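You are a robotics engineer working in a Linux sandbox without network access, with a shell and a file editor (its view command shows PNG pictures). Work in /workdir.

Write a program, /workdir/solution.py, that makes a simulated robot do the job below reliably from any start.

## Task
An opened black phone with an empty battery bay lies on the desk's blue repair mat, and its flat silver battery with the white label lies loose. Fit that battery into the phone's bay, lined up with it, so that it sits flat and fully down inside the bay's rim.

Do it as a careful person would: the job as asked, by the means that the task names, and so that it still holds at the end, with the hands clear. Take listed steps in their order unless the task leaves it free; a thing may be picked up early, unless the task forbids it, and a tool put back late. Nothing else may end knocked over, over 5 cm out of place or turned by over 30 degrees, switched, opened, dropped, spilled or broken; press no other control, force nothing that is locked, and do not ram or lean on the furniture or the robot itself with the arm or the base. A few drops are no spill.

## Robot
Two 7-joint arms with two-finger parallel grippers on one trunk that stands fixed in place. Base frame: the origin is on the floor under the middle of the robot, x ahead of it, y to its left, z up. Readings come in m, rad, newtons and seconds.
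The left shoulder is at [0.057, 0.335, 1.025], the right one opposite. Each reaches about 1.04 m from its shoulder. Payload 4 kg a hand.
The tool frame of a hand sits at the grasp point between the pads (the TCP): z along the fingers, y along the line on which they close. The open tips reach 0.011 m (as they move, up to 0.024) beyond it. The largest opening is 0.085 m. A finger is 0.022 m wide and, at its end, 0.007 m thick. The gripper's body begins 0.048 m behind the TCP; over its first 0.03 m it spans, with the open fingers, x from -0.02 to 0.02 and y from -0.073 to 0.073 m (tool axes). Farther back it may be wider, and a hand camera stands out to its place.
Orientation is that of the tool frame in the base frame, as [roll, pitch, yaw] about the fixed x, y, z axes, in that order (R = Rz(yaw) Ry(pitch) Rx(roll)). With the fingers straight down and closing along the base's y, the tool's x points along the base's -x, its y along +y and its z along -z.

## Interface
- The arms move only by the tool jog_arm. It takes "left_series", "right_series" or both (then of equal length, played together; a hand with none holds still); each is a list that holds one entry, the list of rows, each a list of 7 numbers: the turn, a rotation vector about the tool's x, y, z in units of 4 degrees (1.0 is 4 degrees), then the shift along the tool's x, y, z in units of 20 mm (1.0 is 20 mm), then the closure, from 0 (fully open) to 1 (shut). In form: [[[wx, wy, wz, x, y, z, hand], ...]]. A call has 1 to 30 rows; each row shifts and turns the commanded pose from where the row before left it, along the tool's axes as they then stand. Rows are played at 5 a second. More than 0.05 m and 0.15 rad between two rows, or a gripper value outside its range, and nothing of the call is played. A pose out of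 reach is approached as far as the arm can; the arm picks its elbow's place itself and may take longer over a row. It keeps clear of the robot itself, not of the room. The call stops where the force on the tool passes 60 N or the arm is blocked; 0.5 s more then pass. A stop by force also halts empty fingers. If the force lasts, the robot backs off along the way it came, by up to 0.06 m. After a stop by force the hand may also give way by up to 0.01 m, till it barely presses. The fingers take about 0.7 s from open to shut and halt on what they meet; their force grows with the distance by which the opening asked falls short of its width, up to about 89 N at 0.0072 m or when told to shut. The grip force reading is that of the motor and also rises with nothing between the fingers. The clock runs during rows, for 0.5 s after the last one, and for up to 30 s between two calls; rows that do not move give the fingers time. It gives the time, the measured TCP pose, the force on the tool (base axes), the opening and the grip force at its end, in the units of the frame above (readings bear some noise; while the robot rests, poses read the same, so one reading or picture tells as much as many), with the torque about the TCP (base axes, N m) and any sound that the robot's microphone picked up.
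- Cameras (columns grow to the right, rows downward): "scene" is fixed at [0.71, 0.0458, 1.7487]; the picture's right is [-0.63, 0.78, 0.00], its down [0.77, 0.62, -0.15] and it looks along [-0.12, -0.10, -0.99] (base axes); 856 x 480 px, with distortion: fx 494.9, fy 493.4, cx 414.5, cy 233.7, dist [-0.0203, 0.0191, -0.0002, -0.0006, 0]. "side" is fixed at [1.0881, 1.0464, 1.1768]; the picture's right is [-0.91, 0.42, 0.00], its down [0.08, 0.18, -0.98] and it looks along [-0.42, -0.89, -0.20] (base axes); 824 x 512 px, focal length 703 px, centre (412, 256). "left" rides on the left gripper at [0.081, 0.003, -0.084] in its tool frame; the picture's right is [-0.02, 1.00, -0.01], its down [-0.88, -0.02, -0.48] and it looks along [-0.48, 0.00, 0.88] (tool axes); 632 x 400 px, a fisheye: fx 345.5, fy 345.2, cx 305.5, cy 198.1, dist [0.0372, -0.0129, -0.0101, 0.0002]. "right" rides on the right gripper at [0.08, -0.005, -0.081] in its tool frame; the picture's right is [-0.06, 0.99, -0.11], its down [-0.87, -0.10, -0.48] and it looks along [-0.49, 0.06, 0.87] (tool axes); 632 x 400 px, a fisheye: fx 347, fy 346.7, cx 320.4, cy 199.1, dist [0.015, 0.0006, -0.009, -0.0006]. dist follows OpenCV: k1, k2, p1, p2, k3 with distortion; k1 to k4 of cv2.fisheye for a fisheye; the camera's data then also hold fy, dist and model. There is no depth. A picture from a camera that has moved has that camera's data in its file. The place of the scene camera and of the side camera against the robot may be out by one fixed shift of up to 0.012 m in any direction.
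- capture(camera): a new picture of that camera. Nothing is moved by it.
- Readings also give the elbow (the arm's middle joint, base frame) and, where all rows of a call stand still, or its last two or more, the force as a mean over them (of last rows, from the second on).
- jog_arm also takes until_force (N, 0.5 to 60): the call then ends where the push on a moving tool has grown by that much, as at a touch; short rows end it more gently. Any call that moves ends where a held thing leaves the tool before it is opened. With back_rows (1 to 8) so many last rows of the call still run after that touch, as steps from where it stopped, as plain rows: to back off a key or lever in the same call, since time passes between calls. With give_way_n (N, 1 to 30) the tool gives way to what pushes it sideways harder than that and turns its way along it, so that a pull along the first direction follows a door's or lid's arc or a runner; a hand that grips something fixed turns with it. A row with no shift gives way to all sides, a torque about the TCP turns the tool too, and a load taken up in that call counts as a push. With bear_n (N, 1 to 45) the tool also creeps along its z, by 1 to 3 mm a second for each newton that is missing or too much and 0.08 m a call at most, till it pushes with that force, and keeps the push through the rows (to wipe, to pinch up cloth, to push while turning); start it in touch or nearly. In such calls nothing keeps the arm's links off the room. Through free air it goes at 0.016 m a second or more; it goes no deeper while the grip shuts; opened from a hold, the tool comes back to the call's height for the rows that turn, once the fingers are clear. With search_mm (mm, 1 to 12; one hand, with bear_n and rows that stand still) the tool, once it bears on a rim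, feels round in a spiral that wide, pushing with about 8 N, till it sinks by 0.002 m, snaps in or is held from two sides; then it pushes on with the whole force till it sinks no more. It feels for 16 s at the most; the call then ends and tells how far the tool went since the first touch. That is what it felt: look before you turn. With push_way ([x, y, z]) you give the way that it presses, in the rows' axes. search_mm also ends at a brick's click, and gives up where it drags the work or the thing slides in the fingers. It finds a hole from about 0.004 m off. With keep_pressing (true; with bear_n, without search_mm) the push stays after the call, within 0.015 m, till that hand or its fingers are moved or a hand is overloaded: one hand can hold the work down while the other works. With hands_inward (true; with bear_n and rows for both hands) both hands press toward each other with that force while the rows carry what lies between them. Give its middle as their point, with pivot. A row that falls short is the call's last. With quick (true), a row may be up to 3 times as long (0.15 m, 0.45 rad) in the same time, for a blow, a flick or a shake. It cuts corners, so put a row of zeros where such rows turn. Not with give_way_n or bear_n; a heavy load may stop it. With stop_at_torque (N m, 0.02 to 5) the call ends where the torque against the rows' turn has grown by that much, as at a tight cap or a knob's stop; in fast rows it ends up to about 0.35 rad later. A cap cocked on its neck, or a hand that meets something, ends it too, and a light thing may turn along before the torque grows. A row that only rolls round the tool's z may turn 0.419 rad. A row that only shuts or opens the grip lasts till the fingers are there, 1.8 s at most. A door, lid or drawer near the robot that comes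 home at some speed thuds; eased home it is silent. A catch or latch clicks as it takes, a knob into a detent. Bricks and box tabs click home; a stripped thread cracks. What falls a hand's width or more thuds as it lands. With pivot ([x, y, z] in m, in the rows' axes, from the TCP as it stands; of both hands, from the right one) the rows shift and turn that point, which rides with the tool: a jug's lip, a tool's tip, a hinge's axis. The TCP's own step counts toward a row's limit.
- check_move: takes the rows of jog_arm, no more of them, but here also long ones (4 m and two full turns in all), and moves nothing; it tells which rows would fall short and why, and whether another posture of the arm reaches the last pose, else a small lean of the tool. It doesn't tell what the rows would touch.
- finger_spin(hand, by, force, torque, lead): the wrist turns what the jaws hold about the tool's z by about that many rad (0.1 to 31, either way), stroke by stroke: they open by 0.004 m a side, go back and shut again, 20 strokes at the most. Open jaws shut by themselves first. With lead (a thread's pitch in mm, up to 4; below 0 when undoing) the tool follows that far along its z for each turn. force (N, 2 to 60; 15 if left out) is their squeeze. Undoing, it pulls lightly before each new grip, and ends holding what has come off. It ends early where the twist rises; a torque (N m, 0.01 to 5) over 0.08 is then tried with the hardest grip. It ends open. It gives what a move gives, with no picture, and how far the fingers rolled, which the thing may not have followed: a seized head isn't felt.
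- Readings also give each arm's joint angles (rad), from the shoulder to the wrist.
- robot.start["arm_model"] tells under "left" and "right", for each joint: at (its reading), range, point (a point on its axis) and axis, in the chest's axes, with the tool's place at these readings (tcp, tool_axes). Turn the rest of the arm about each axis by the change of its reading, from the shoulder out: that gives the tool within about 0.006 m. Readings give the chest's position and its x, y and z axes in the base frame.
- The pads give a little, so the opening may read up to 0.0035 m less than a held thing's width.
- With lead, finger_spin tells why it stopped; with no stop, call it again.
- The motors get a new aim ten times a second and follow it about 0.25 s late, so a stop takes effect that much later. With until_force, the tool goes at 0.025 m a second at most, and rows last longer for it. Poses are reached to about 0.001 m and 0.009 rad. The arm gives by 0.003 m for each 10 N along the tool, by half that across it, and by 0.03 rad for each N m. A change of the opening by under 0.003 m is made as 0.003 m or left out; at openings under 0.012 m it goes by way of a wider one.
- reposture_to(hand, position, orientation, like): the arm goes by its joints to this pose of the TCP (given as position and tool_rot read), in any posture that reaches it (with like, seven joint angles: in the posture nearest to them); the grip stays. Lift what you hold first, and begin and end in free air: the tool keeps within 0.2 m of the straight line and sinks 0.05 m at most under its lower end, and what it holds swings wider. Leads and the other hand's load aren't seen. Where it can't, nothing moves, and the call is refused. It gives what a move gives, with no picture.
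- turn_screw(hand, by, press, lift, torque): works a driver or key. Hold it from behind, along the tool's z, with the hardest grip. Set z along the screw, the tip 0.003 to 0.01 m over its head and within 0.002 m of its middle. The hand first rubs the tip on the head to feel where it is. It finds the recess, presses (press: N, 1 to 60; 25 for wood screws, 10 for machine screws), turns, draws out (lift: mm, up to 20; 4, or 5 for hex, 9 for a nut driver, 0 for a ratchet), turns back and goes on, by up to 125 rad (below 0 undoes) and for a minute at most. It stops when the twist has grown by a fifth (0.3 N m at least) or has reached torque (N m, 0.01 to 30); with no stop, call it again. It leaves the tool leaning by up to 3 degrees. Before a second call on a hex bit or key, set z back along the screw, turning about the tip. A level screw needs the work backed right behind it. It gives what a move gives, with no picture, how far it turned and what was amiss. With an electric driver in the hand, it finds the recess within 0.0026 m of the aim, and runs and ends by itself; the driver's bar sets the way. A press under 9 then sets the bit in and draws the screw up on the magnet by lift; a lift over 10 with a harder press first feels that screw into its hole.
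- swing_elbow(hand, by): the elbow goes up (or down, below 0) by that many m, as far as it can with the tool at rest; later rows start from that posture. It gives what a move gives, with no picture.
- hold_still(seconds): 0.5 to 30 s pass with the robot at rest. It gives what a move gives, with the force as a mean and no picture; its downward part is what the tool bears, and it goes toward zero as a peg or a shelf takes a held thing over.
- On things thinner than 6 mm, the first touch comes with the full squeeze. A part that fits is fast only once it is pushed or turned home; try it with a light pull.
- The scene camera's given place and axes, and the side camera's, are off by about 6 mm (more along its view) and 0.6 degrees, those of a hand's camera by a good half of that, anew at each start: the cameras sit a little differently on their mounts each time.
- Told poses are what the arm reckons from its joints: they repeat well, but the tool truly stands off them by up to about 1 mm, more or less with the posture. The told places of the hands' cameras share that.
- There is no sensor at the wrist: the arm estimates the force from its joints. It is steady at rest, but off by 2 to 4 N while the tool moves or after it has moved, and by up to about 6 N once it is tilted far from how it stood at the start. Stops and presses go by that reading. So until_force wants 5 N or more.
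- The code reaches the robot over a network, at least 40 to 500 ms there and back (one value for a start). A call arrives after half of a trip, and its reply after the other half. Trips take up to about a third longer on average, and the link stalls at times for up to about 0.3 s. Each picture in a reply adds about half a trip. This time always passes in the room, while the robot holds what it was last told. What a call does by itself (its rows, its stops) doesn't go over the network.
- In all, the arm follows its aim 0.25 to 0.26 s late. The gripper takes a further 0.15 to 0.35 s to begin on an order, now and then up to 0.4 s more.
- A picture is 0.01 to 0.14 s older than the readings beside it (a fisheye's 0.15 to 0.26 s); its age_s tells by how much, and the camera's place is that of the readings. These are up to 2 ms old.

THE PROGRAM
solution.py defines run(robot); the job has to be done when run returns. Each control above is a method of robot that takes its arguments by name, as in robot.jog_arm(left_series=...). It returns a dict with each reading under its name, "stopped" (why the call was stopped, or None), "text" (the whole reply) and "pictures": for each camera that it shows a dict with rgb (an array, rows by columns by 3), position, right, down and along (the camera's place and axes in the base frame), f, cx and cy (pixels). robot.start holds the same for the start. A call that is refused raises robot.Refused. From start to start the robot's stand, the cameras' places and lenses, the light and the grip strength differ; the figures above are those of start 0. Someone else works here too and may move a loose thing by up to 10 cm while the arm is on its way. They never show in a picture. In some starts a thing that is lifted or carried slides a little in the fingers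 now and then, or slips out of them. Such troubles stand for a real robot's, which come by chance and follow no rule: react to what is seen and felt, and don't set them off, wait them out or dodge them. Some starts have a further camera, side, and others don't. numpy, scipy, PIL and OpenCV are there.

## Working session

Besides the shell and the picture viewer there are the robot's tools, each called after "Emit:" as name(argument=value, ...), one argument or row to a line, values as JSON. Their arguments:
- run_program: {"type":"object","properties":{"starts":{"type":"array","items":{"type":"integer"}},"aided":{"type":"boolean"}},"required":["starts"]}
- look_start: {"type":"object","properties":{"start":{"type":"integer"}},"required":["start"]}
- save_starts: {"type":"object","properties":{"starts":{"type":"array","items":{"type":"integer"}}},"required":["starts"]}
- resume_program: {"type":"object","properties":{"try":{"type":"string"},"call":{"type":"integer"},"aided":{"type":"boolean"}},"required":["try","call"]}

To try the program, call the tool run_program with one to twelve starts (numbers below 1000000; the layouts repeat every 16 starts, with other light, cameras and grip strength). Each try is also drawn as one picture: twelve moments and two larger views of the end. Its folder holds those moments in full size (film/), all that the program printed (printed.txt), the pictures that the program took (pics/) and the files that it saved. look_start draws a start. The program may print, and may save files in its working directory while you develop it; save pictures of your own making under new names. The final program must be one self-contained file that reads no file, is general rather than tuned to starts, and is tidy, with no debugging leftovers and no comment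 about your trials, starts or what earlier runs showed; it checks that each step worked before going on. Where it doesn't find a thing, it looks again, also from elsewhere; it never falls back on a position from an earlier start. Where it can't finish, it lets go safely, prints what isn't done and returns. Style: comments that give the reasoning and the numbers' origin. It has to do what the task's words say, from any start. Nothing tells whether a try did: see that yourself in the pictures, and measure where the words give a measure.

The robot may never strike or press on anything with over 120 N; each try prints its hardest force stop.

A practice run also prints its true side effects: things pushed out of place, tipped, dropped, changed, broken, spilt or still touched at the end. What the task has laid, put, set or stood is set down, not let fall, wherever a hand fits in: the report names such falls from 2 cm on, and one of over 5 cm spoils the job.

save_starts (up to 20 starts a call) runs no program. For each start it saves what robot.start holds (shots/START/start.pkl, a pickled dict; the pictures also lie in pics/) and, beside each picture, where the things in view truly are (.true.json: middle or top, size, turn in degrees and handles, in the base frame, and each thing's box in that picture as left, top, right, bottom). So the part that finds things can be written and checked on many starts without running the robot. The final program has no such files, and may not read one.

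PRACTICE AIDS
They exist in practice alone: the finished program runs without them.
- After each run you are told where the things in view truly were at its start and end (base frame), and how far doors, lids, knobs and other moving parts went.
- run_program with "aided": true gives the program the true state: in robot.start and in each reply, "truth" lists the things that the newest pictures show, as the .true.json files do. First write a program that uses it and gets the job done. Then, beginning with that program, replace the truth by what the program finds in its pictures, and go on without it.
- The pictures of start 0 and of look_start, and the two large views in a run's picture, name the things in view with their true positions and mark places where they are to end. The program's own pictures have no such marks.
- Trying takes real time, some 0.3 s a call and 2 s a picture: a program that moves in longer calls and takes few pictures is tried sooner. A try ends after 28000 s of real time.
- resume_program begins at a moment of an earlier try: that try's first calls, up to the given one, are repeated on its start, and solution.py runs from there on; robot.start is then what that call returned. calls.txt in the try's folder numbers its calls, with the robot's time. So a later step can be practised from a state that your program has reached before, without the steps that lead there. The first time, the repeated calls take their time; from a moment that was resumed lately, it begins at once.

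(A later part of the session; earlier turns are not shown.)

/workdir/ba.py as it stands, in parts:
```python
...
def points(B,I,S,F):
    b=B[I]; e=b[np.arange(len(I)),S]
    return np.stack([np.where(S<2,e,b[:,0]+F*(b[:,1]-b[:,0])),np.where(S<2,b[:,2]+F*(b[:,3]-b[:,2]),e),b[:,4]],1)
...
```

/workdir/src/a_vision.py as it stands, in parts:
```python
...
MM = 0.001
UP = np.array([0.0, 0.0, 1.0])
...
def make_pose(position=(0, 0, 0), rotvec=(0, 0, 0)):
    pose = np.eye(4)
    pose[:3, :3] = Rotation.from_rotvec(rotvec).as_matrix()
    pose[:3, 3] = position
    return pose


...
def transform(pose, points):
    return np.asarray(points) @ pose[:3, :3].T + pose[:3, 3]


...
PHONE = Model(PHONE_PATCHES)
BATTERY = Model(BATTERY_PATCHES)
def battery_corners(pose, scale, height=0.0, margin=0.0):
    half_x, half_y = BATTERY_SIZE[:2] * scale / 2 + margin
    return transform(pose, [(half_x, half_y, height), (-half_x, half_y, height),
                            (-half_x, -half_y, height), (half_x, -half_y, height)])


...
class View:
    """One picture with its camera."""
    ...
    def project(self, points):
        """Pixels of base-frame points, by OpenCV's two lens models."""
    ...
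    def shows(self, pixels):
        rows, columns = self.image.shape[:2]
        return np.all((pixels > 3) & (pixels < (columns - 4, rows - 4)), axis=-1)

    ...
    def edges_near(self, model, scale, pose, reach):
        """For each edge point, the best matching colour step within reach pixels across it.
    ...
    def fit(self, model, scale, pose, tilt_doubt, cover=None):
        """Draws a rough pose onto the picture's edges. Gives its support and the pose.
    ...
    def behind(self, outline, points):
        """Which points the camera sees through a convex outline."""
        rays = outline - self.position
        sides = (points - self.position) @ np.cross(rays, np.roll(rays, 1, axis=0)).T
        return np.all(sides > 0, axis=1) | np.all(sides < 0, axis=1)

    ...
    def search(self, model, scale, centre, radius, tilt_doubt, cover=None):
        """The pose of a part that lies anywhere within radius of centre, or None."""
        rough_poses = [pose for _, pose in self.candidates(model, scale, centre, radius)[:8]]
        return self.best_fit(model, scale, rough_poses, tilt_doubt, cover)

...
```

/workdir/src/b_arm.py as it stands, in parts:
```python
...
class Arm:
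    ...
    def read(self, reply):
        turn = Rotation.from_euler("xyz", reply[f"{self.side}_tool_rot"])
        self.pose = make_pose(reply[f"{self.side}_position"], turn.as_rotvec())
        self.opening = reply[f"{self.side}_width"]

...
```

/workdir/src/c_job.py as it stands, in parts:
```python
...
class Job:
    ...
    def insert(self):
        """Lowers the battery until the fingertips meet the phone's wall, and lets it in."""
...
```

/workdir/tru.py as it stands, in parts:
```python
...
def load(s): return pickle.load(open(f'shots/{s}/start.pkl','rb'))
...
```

```bash
cd /workdir; cat > tr.py <<'E'
import sys,re
# compact trace: python3 tr.py dir t0 t1
d=sys.argv[1]; t0=float(sys.argv[2]) if len(sys.argv)>2 else 0; t1=float(sys.argv[3]) if len(sys.argv)>3 else 1e9
import glob
f=sorted(glob.glob(f'runs/*{d}/trace.txt'))[-1]
for l in open(f):
    try: t=float(l[:6])
    except: continue
    if not t0<=t<=t1 or 'PIC' in l and len(sys.argv)<5: continue
    l=re.sub(r' q \[.*?\]','',l); l=re.sub(r' F \[.*?, .*?, (.*?)\]',r' Fz \1',l); l=re.sub(r'(\.\d)\d(?=[ \]])(?! fits| hi| drop)',r'\1',l); l=re.sub(r' +',' ',l).replace('[ ','[').replace(' right ','').replace(' left [','[')
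    l=re.sub(r' k \d.*','',l); l=re.sub(r'stopped in row (\d+) \(.*?\):',r'STOP\1',l)
    print(l.rstrip()[:135])
E
python3 tr.py start210 20 135
```

```text
 25.8 #11[813.3 23.2 849.9 179.9 -26.0 43.0] w 85.1 g 0.4 Fz 2.0 STOP30 the force on the tool changed by as much as was asked; the comm
 25.8 battery [810.5 21.6 836.8 -0.2 -0.4 43.1 ] sup 1.00 fits 2 in hand [-8.5 -0.7 10.3 179.8 -25.6 -0.0]
 27.4 #13[812.2 23.6 857. 179.9 -26.1 43.0] w 85.1 g 0.1 Fz -0.6
 29.6 #14[812.1 23.4 858.1 179.7 -26.2 43.0] w 67.7 g 29.3 Fz 2.6
 29.6 > carry
 29.6 battery [807.9 25.1 835.1 1.2 -0.4 43.2] sup 0.98 fits 18 in hand [-11.8 -4.1 19.7 -178.3 -25.8 -0.3]
 31.9 #16[812.2 23.3 874.3 179.9 -26.1 42.9] w 67.7 g 29.6 Fz -3.1
 33.1 #17[812.2 23.6 877. 179.9 -26.1 42.9] w 67.7 g 29.9 Fz -1.3
 34.3 #18[812.1 23.5 875.5 179.9 -26.1 42.9] w 67.7 g 29.9 Fz -1.2
 34.3 battery [807.9 25.4 852.6 1.4 -0.4 43.2] sup 0.99 fits 2 in hand [-11.5 -4.3 19.7 -178.3 -25.7 -0.3]
 35.8 #20[799.1 15. 876.6 179.8 -26.3 43.0] w 62.5 g 0.1 Fz 0.9 STOP5 the held thing left the tool; the commanded pose is now the measu
 35.8 !! carry Setback('the arm was stopped on its way (STOP5 the held thing left the tool; the commanded pose is now the measured one)
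 35.8 > put_down
 35.8 > release
 38.0 #21[799.2 15.1 876.4 179.8 -26.3 43.0] w 84.4 g 0.1 Fz 0.9
 39.8 #22[798.7 14.9 906.9 179.8 -26.3 43.0] w 84.4 g 0.2 Fz -0.6
 39.8 > look_at_bay
 39.8 > inspect
 42.4 #23[671. -57.9 885.3 179.7 -25.1 43.0] w 84.4 g 0.0 Fz -0.5
 42.4 phone [668.7 -59.3 835.0 0.2 -0.3 43.0] sup 0.95 fits 2 rel [144.4 -30.4 17.9 1.1 -0.1 0.2 ] misfit 90.37 hi 15.9
 42.4 > pick_up
 44.2 #25[671.1 -57.8 885.2 179.7 -25.1 43.0] w 84.4 g 0.1 Fz -0.7
 44.2 > inspect
 46.8 #26[796.3 19.5 903.1 -179.7 -24.9 43.3] w 84.4 g 0.0 Fz 0.2
 46.8 battery [795.0 25.8 839.5 14.3 -0.1 42.2 ] sup 0.82 fits 17 in hand [-23.6 -5.3 59.1 -166.4 -24.7 1.3]
 49.6 #28[796.9 27.5 875.5 -179.7 -24.9 42.2] w 84.4 g 0.1 Fz 0.0
 49.6 battery [795.1 24.8 835.1 0.1 -0.3 42.0] sup 1.00 fits 2 in hand [-19.8 0.9 35.2 179.8 -24.6 0.3]
 56.0 #30[797.2 27.4 850.2 -179.9 -24.9 42.4 ] w 84.4 g 0.2 Fz 0.8
 56.0 battery [795.1 24.8 835.1 1.1 -0.6 42.1 ] sup 1.00 fits 2 in hand [-9.2 0.5 12.3 -179.0 -24.3 0.3]
 57.6 #32[797.6 27.1 857.1 -179.7 -24.8 41.8] w 84.4 g 0.2 Fz -1.6
 59.6 #33[797.6 27. 857.7 -179.9 -24.9 41.8] w 67.7 g 29.0 Fz 0.3
 59.6 > carry
 59.6 battery [792.6 28.5 835.1 -0.4 -0.3 42.2] sup 0.99 fits 18 in hand [-11.9 -4.4 19.2 179.6 -24.6 -0.3]
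 61.9 #35[797.7 26.7 874.7 -179.7 -24.8 41.8] w 67.7 g 29.8 Fz -0.8
 63.2 #36[797.6 26.6 875.4 -179.7 -24.9 41.8] w 67.7 g 29.5 Fz -0.9
 63.2 battery [792.6 28. 852.7 -0.2 -0.3 42.2] sup 0.99 fits 2 in hand [-12.0 -4.2 19.3 179.6 -24.6 -0.3]
 66.4 #38[756. -1.7 875.8 -179.7 -24.9 41.7] w 62.5 g 0.1 Fz -1.0 STOP13 the held thing left the tool; the commanded pose is now the me
 66.4 !! carry Setback('the arm was stopped on its way (STOP13 the held thing left the tool; the commanded pose is now the measured one
 66.4 > put_down
 66.4 > release
 68.6 #39[756.2 -1.8 876. -179.7 -24.9 41.7] w 84.4 g 0.1 Fz -0.5
 70.4 #40[755.9 -1.7 906.3 -179.7 -24.9 41.7] w 84.4 g 0.1 Fz -1.5
 70.4 > look_at_bay
 70.4 > inspect
 72.6 #41[671.3 -57.5 884.9 179.9 -25.1 43.3] w 84.4 g 0.1 Fz 0.7
 72.6 phone [668.6 -59.3 835.1 0.2 -0.4 43.0] sup 0.97 fits 2 rel [100.6 -13.1 17.2 -0.5 0.1 -0.9] misfit 63.25 hi 15.0
 72.6 > pick_up
 74.4 #43[671.4 -57.4 884.9 179.9 -25.1 43.3] w 84.4 g 0.0 Fz 0.7
 74.4 > inspect
 76.6 #44[752.3 1.2 904.1 -179.7 -24.8 41.8] w 84.4 g 0.0 Fz -0.5
 76.6 battery [757.0 4.3 842.6 0.0 7.9 42. ] sup 1.00 fits 18 in hand [-20.7 1.0 58.1 179.8 -32.8 -0.0]
 79.3 #46[759. 6.7 877.1 179.9 -25.1 42. ] w 84.4 g 0.0 Fz -0.3
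 79.3 battery [757.2 4.3 842.5 0.1 8.3 41.9] sup 1.00 fits 2 in hand [-17.3 0.5 30.0 -179.7 -33.4 -0.0]
 84.5 #48[760. 6.2 858.1 179.9 -25.1 41.8] w 84.4 g 0.0 Fz -0.3
 84.5 battery [756.9 4.0 842.4 -0.5 8.2 42.0] sup 1.00 fits 2 in hand [-10.0 -0.4 12.6 179.5 -33.3 -0.2]
 86.0 #50[758.8 6. 863.9 179.9 -25.1 41.8] w 84.4 g 0.0 Fz -0.8
 88.1 #51[758.9 5.9 863.9 179.7 -25.1 42. ] w 68.1 g 30.1 Fz -0.3
 88.1 > carry
 88.1 battery [756.1 9.3 842.1 0.1 7.8 38.6] sup 1.00 fits 2 in hand [-9.0 -4.4 19.8 178.7 -33. 3.7]
 90.0 #53[758.3 6.2 874.5 179.9 -25.1 41.8] w 68.1 g 30.0 Fz -1.6
 91.2 #54[759.7 6.1 873.7 179.9 -25.1 41.8] w 68.1 g 30.2 Fz -1.1
 92.4 #55[758.8 6.5 875.6 179.9 -25.1 41.8] w 68.1 g 30.3 Fz -2.1
 93.6 #56[758.3 5.4 874.1 179.9 -25.1 41.8] w 68.1 g 30.1 Fz -1.1
 93.6 battery [755.8 8.7 852.0 0.2 7.8 38.6] sup 1.00 fits 2 in hand [-8.9 -4.1 20.1 178.6 -32.9 3.7]
 96.5 #58[725. -20.9 874.5 179.9 -25.2 43.8] w 62.2 g 0.1 Fz -0.4 STOP11 the held thing left the tool; the commanded pose is now the me
 96.5 !! carry Setback('the arm was stopped on its way (STOP11 the held thing left the tool; the commanded pose is now the measured one
 96.5 > put_down
 96.5 > release
 98.7 #59[724.8 -20.9 874.3 179.9 -25.2 43.8] w 84.7 g 0.1 Fz -0.8
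 100.5 #60[725.3 -20.9 904.1 179.9 -25.2 43.8] w 84.7 g 0.0 Fz -0.7
 100.5 > look_at_bay
 100.5 > inspect
 102.3 #61[670. -57.4 885.7 179.7 -25.1 43.4] w 84.7 g 0.1 Fz -0.5
 102.3 battery [727.7 -13.4 845.1 0.2 0.2 40.8] sup 1.00 fits 2 in hand [48.1 7.6 67.3 179.1 -25.3 2.8]
 102.3 phone [668.7 -59.2 834.8 0.2 -0.5 43.0] sup 0.97 fits 2 rel [74.4 -6.7 9.7 -0.0 0.7 -2.2 ] misfit 47.30 hi 7.6
 102.3 > pick_up
 104.2 #63[670.1 -57.3 885.7 179.7 -25.1 43.4] w 84.7 g 0.0 Fz -0.5
 104.2 > inspect
 106.0 #64[730.1 -11.9 895.3 179.9 -24.9 40.7] w 84.7 g 0.0 Fz -0.2
 106.0 battery [727.8 -13.3 845.0 0.1 -0.0 40.8] sup 1.00 fits 2 in hand [-23.6 -0.3 44.4 -179.8 -24.9 -0.0]
 108.0 #66[730. -12. 880.5 179.9 -24.9 40.7] w 84.7 g 0.0 Fz 1.3
 108.0 battery [727.8 -13.3 845.0 0.0 0.0 40.8] sup 1.00 fits 2 in hand [-17.2 -0.3 31.0 -179.9 -25.0 -0.1]
 113.3 #68[729.6 -11.5 860.3 179.9 -24.9 40.7] w 84.7 g 0.1 Fz 1.0
 113.3 battery [727.9 -13.5 844.8 0.7 0.2 40.8] sup 1.00 fits 2 in hand [-8.8 0.4 12.8 -179.2 -25.2 -0.0]
 115.0 #70[729.6 -11.6 867.1 179.9 -24.9 40.7] w 84.7 g 0.1 Fz -1.0
 117.0 #71[729.5 -11.5 867.2 -179.9 -24.9 40.7] w 67.7 g 31.1 Fz -0.1
 117.0 > carry
 117.0 battery [725.3 -9.7 844.7 0.0 -1.2 40.7] sup 0.94 fits 18 in hand [-11.2 -4.0 19.5 179.9 -23.7 0.1]
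 118.7 #73[729.9 -11.9 874.7 179.9 -24.9 40.7] w 67.7 g 31.3 Fz -2.5
 118.7 battery [725.4 -9.7 852.2 0.0 -1.2 40.7] sup 0.94 fits 2 in hand [-11.2 -4.5 19.4 -179.9 -23.7 0.0]
 123.7 #75[673.4 -60.8 873.8 -179.6 -24.8 42.6] w 67.7 g 31.2 Fz -1.0
 124.9 #76[673.2 -61.9 873.4 -179.6 -24.8 43.2 ] w 67.7 g 31.3 Fz -0.7
 126.0 #77[673.4 -61.7 874.4 -179.6 -24.8 43.2 ] w 67.7 g 31.3 Fz -0.6
 126.0 > insert
 126.0 > line_up
 126.0 battery [669.3 -60.2 851.8 0.2 -1.0 43.2] sup 0.89 fits 2 in hand [-11.2 -3.7 19.6 179.8 -23.8 0.1]
 126.0 phone [669.1 -59.6 834.9 0.2 -0.3 43.1] sup 0.90 fits 2 rel [-0.1 -0.4 16.8 -0.0 -0.6 0.0] misfit 0.44 hi 14.7
 129.9 #79[673.9 -61.3 865.5 179.9 -24.8 43.2 ] w 67.7 g 30.9 Fz 1.0 STOP15 the force on the tool changed by as much as was asked; the 
 131.1 #80[673.8 -62.5 866.3 179.9 -24.8 43.2 ] w 67.7 g 31.2 Fz 0.5
 132.2 #81[673.9 -61.3 866. 179.9 -24.8 43.2 ] w 67.7 g 31.0 Fz -0.4
 133.5 #82[674. -61.3 867.1 179.9 -24.8 43.2 ] w 67.7 g 30.5 Fz -1.1
 133.5 > line_up
 133.5 battery [669.7 -59.4 844.7 -0.1 -1.1 43.0] sup 0.91 fits 2 in hand [-11.0 -4.3 19.4 179.9 -23.7 0.0]
 133.5 phone [669.2 -59.7 835.3 0.3 -0.4 43.3 ] sup 0.86 fits 2 rel [0.6 -0.0 9.4 -0.4 -0.6 -0.2] misfit 0.51 hi 7.5
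 134.9 #84[672.5 -61.2 867.6 179.9 -24.8 43.2 ] w 67.7 g 30.6 Fz -0.9
```

```bash
cd /workdir; grep -n "PIC" runs/010_start210/trace.txt | tail -8; cat > viz.py <<'E'
import sys,pickle,glob; sys.path.insert(0,'src')
from a_vision import *
np.set_printoptions(suppress=True,precision=2,linewidth=200)
def pics(d): return pickle.load(open(sorted(glob.glob(f'runs/*{d}/pics.pkl'))[-1],'rb'))
def P(v): return make_pose(np.array(v[:3])*MM,Rotation.from_euler('xyz',v[3:],degrees=True).as_rotvec())
def F(M): return None if M is None else np.r_[M[:3, 3] * 1e3, np.degrees(Rotation.from_matrix(M[:3, :3]).as_euler('xyz'))]
def draw(v,items,fn,z=2):
    im=cv2.resize(np.ascontiguousarray(v.camera['rgb'][...,::-1]),None,fx=z,fy=z,interpolation=cv2.INTER_CUBIC)
    for m,k,p,c in items:
        for u in v.project(transform(p,m.points*k)): cv2.circle(im,tuple(int(round((x+0.5)*z-0.5)) for x in u),1,c,-1)
    cv2.imwrite(fn,im)
E
python3 - <<'E'
from viz import *
v=View(pics('start210')[26]); v.position=v.position-1.6*MM*UP
p=P([669.3,-60.2,851.8,0.2,-1.0,43.2]); k=1.067
s,q=v.fit(BATTERY,k,p,0.1); print(s,F(q))
for d in ([0,0,0,0,1,0],[2,2,0,0,0,0],[-2,-2,0,0,0,0],[0,0,2,0,0,0],[0,0,-2,0,0,0]):
    s,r=v.fit(BATTERY,k,P(F(p)+d),0.1); print(d,s,F(r))
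draw(v,[(BATTERY,k,q,(0,0,255))],'/tmp/a.png')
E
```

```text
122: 113.3   #69 PIC 23
127: 117.0   #72 PIC 24
130: 118.7   #74 PIC 25
137: 126.0     #78 PIC 26
145: 133.5     #83 PIC 27
151: 137.3     #87 PIC 28
160: 142.5     #91 PIC 29
172: 154.8     #98 PIC 30
0.8938053097345132 [669.33 -60.27 851.9    0.23  -1.    43.22]
[0, 0, 0, 0, 1, 0] 0.9026548672566371 [669.33 -60.27 851.9    0.2   -0.99  43.22]
[2, 2, 0, 0, 0, 0] 0.8782608695652174 [669.33 -60.26 851.9    0.19  -1.02  43.21]
[-2, -2, 0, 0, 0, 0] 0.8918918918918919 [669.33 -60.27 851.9    0.21  -0.98  43.22]
[0, 0, 2, 0, 0, 0] 0.8928571428571429 [669.33 -60.27 851.9    0.23  -1.    43.22]
[0, 0, -2, 0, 0, 0] 0.9026548672566371 [669.33 -60.27 851.9    0.22  -1.    43.22]
```

View /tmp/a.png

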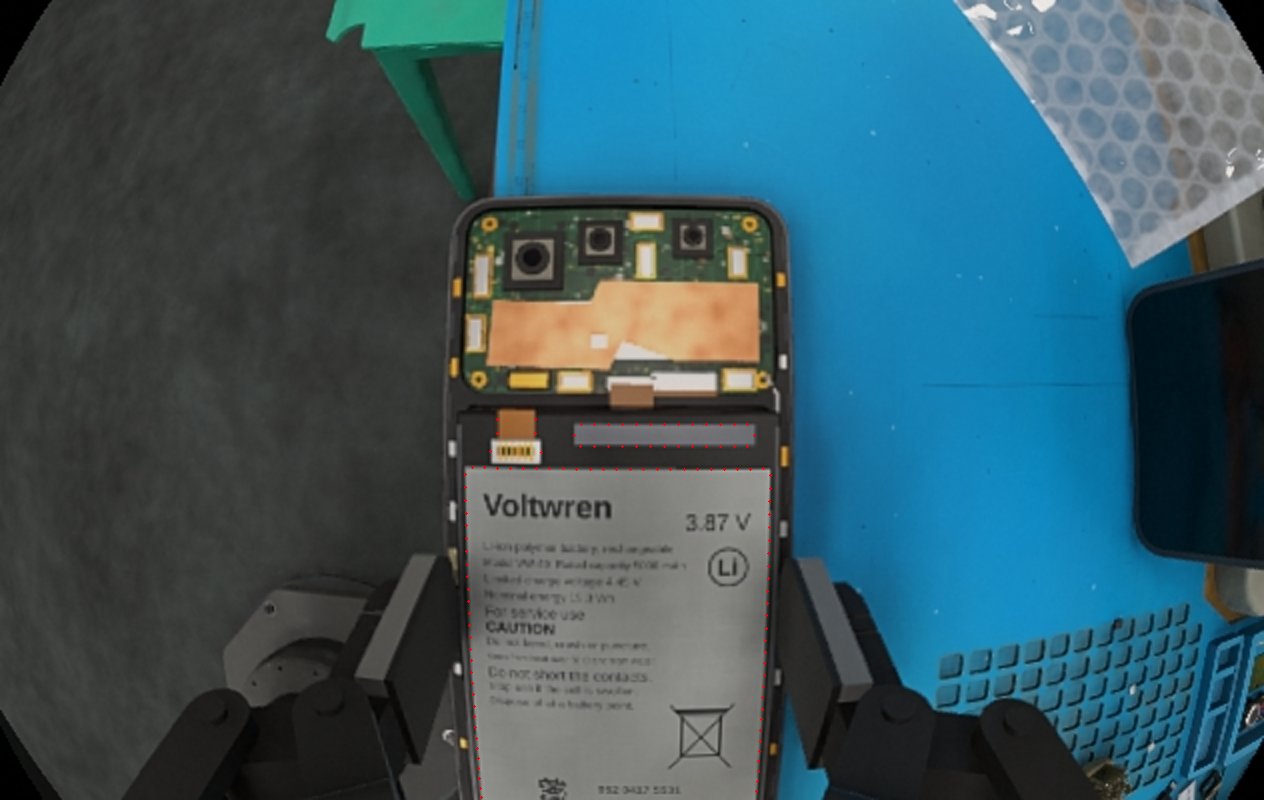

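```bash
cd /workdir; python3 - <<'E'
from viz import *
v=View(pics('start210')[26]); v.position=v.position-1.6*MM*UP
p=P([669.3,-60.2,851.8,0.2,-1.0,43.2]); k=1.067
s,q=v.fit(BATTERY,k,p,0.1)
seen,out,real=v.edges_near(BATTERY,k,q,2); px=v.project(transform(q,BATTERY.points*k)); r=((px-seen)*out).sum(1); ins=v.shows(px)
for i in np.where(ins&(~real|(abs(r)>0.8)))[0]: print(BATTERY.points[i]*1e3,BATTERY.normals[i],px[i],real[i],round(r[i],2))
for i in range(len(r)):
    if abs(BATTERY.normals[i][0])>0.5 and ins[i] and i%4==0: print('  ',BATTERY.points[i]*1e3,round(r[i],2))
E
```

```text
[ 38.6  -24.78   5.6 ] [-1.  0.  0.] [373.49 222.74] True 0.83
[ 38.6  -16.89   5.6 ] [-1.  0.  0.] [352.88 222.8 ] True 0.8
[ 38.6  -11.63   5.6 ] [-1.  0.  0.] [338.96 222.82] True 0.8
[38.6 -9.   5.6] [-1.  0.  0.] [331.97 222.82] True 0.82
[38.6  -6.37  5.6 ] [-1.  0.  0.] [324.97 222.81] True 0.87
[38.6  -3.74  5.6 ] [-1.  0.  0.] [317.96 222.8 ] True 0.88
[38.6  -1.11  5.6 ] [-1.  0.  0.] [310.95 222.78] True 0.85
[38.6   1.52  5.6 ] [-1.  0.  0.] [303.94 222.75] True 0.81
[38.6   4.15  5.6 ] [-1.  0.  0.] [296.95 222.72] True 0.83
[38.6   6.78  5.6 ] [-1.  0.  0.] [289.98 222.68] True 0.84
   [ 34.3  -25.35   5.5 ] 0.14
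   [ 34.3  -15.21   5.5 ] 0.19
   [34.3  -5.07  5.5 ] 0.02
   [34.3   5.07  5.5 ] 0.08
   [34.3  15.21  5.5 ] 0.22
   [34.3  25.35  5.5 ] -0.45
   [ 38.6  -24.78   5.6 ] 0.83
   [ 38.6  -14.26   5.6 ] 0.8
   [38.6  -3.74  5.6 ] 0.88
   [38.6   6.78  5.6 ] 0.84
   [ 42.8  -16.89   5.6 ] 0.1
   [42.8  -6.37  5.6 ] 0.16
   [42.8   4.15  5.6 ] 0.03
```

```bash
cd /workdir; cat > obs.py <<'E'
from viz import *
import re
def observations(pattern):
    for f in sorted(glob.glob(f'runs/{pattern}/trace.txt')):
        ps=pickle.load(open(f.replace('trace.txt','pics.pkl'),'rb')); k=None; drop=0; B=None
        txt=open(f).read(); m=re.search(r' k ([\d.]+)',txt)
        if not m: continue
        k=float(m[1])
        for l in txt.split('\n'):
            if 'PIC' in l: n=int(l.split()[-1])
            m=re.search(r'(battery|phone) \[(.*?)\] sup ([\d.]+)',l)
            if not m: continue
            d=re.search(r'drop ([-\d.]+)',l)
            if d: drop=float(d[1])
            v=View(ps[n]); v.position=v.position-drop*MM*UP; p=P([float(x) for x in m[2].split()])
            if m[1]=='battery': B=p
            yield f,n,m[1],v,k,p,(battery_corners(B,k,0.0055*k,MM) if B is not None and m[1]=='phone' else None)
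E
python3 - <<'E'
from obs import *
import collections
acc=collections.defaultdict(list); sup=collections.defaultdict(list)
for f,n,name,v,k,p,cov in observations('0[01][09]_*'):
    M=BATTERY if name=='battery' else PHONE
    s,q=v.fit(M,k,p,0.1 if M is BATTERY else 0.01,cov)
    if s<0.78 or v.position[2]-q[2,3]>0.18 or (M is BATTERY and s<0.86): continue
    sup[name].append(s)
    seen,out,real=v.edges_near(M,k,q,2); X=transform(q,M.points*k); px=v.project(X); r=((seen-px)*out).sum(1); ins=v.shows(px)
    if cov is not None: ins&=~v.behind(cov,X)
    g=((v.project(transform(q,M.points*k+M.normals*MM))-px)*out).sum(1)
    for i in np.where(ins)[0]:
        nn=M.normals[i]; ax=0 if abs(nn[0])>0.5 else 1
        acc[(name,'xy'[ax],round(M.points[i][ax]*1e3,2),int(nn[ax]),round(M.points[i][2]*1e3,1))].append((r[i]/g[i],real[i] and abs(r[i])<0.8,real[i]))
for kk,a in acc.items():
    a=np.array(a); m=np.median(a[a[:,2]>0,0]) if a[:,2].any() else np.nan
    if kk[0]=='battery' or abs(m)>0.15 or a[:,1].mean()<0.8: print(*kk,'n',len(a),'res %.2f sd %.2f ok %.2f'%(m,a[a[:,2]>0,0].std(),a[:,1].mean()))
for n in sup: print(n,np.percentile(sup[n],[0,5,25,50]))
E
```

```text
phone y 27.8 1 7.0 n 382 res 0.02 sd 0.30 ok 0.78
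phone x 66.4 1 6.1 n 77 res 0.16 sd 0.23 ok 0.84
phone y 29.5 -1 6.1 n 231 res 0.07 sd 0.33 ok 0.79
phone y 28.5 -1 6.1 n 231 res -0.07 sd 0.35 ok 0.66
phone y -1.1 1 6.1 n 75 res -0.07 sd 0.26 ok 0.76
phone x 75.7 -1 6.1 n 75 res 0.26 sd 0.32 ok 0.69
phone y -29.1 -1 6.1 n 74 res -0.07 sd 0.22 ok 0.76
phone x 0.3 -1 7.6 n 62 res -0.01 sd 0.09 ok 0.71
phone x 3.7 1 7.6 n 62 res 0.00 sd 0.11 ok 0.71
phone x -11.5 1 7.6 n 61 res 0.01 sd 0.24 ok 0.72
phone x 1.6 -1 7.6 n 61 res 0.00 sd 0.09 ok 0.69
phone x 5.2 1 7.6 n 61 res -0.01 sd 0.10 ok 0.69
battery x -41.3 -1 5.5 n 2476 res -0.01 sd 0.06 ok 1.00
battery x 34.3 1 5.5 n 3335 res -0.03 sd 0.12 ok 0.99
battery y -29.15 -1 5.5 n 4239 res -0.00 sd 0.06 ok 1.00
battery y 29.15 1 5.5 n 4251 res 0.00 sd 0.07 ok 1.00
battery y 14.3 -1 6.0 n 145 res -0.03 sd 0.10 ok 1.00
battery y 24.1 1 6.0 n 145 res -0.14 sd 0.10 ok 0.97
battery y 15.5 -1 5.8 n 290 res -0.02 sd 0.08 ok 1.00
battery y 22.7 1 5.8 n 290 res -0.04 sd 0.07 ok 1.00
battery x 38.6 -1 5.6 n 1885 res -0.09 sd 0.11 ok 0.97
battery x 42.8 1 5.6 n 1885 res -0.04 sd 0.08 ok 1.00
battery y -26.1 -1 5.6 n 145 res 0.03 sd 0.07 ok 1.00
battery y 8.1 1 5.6 n 145 res -0.02 sd 0.08 ok 1.00
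phone [0.8  0.83 0.89 0.93]
battery [0.89 0.98 1.   1.  ]
```

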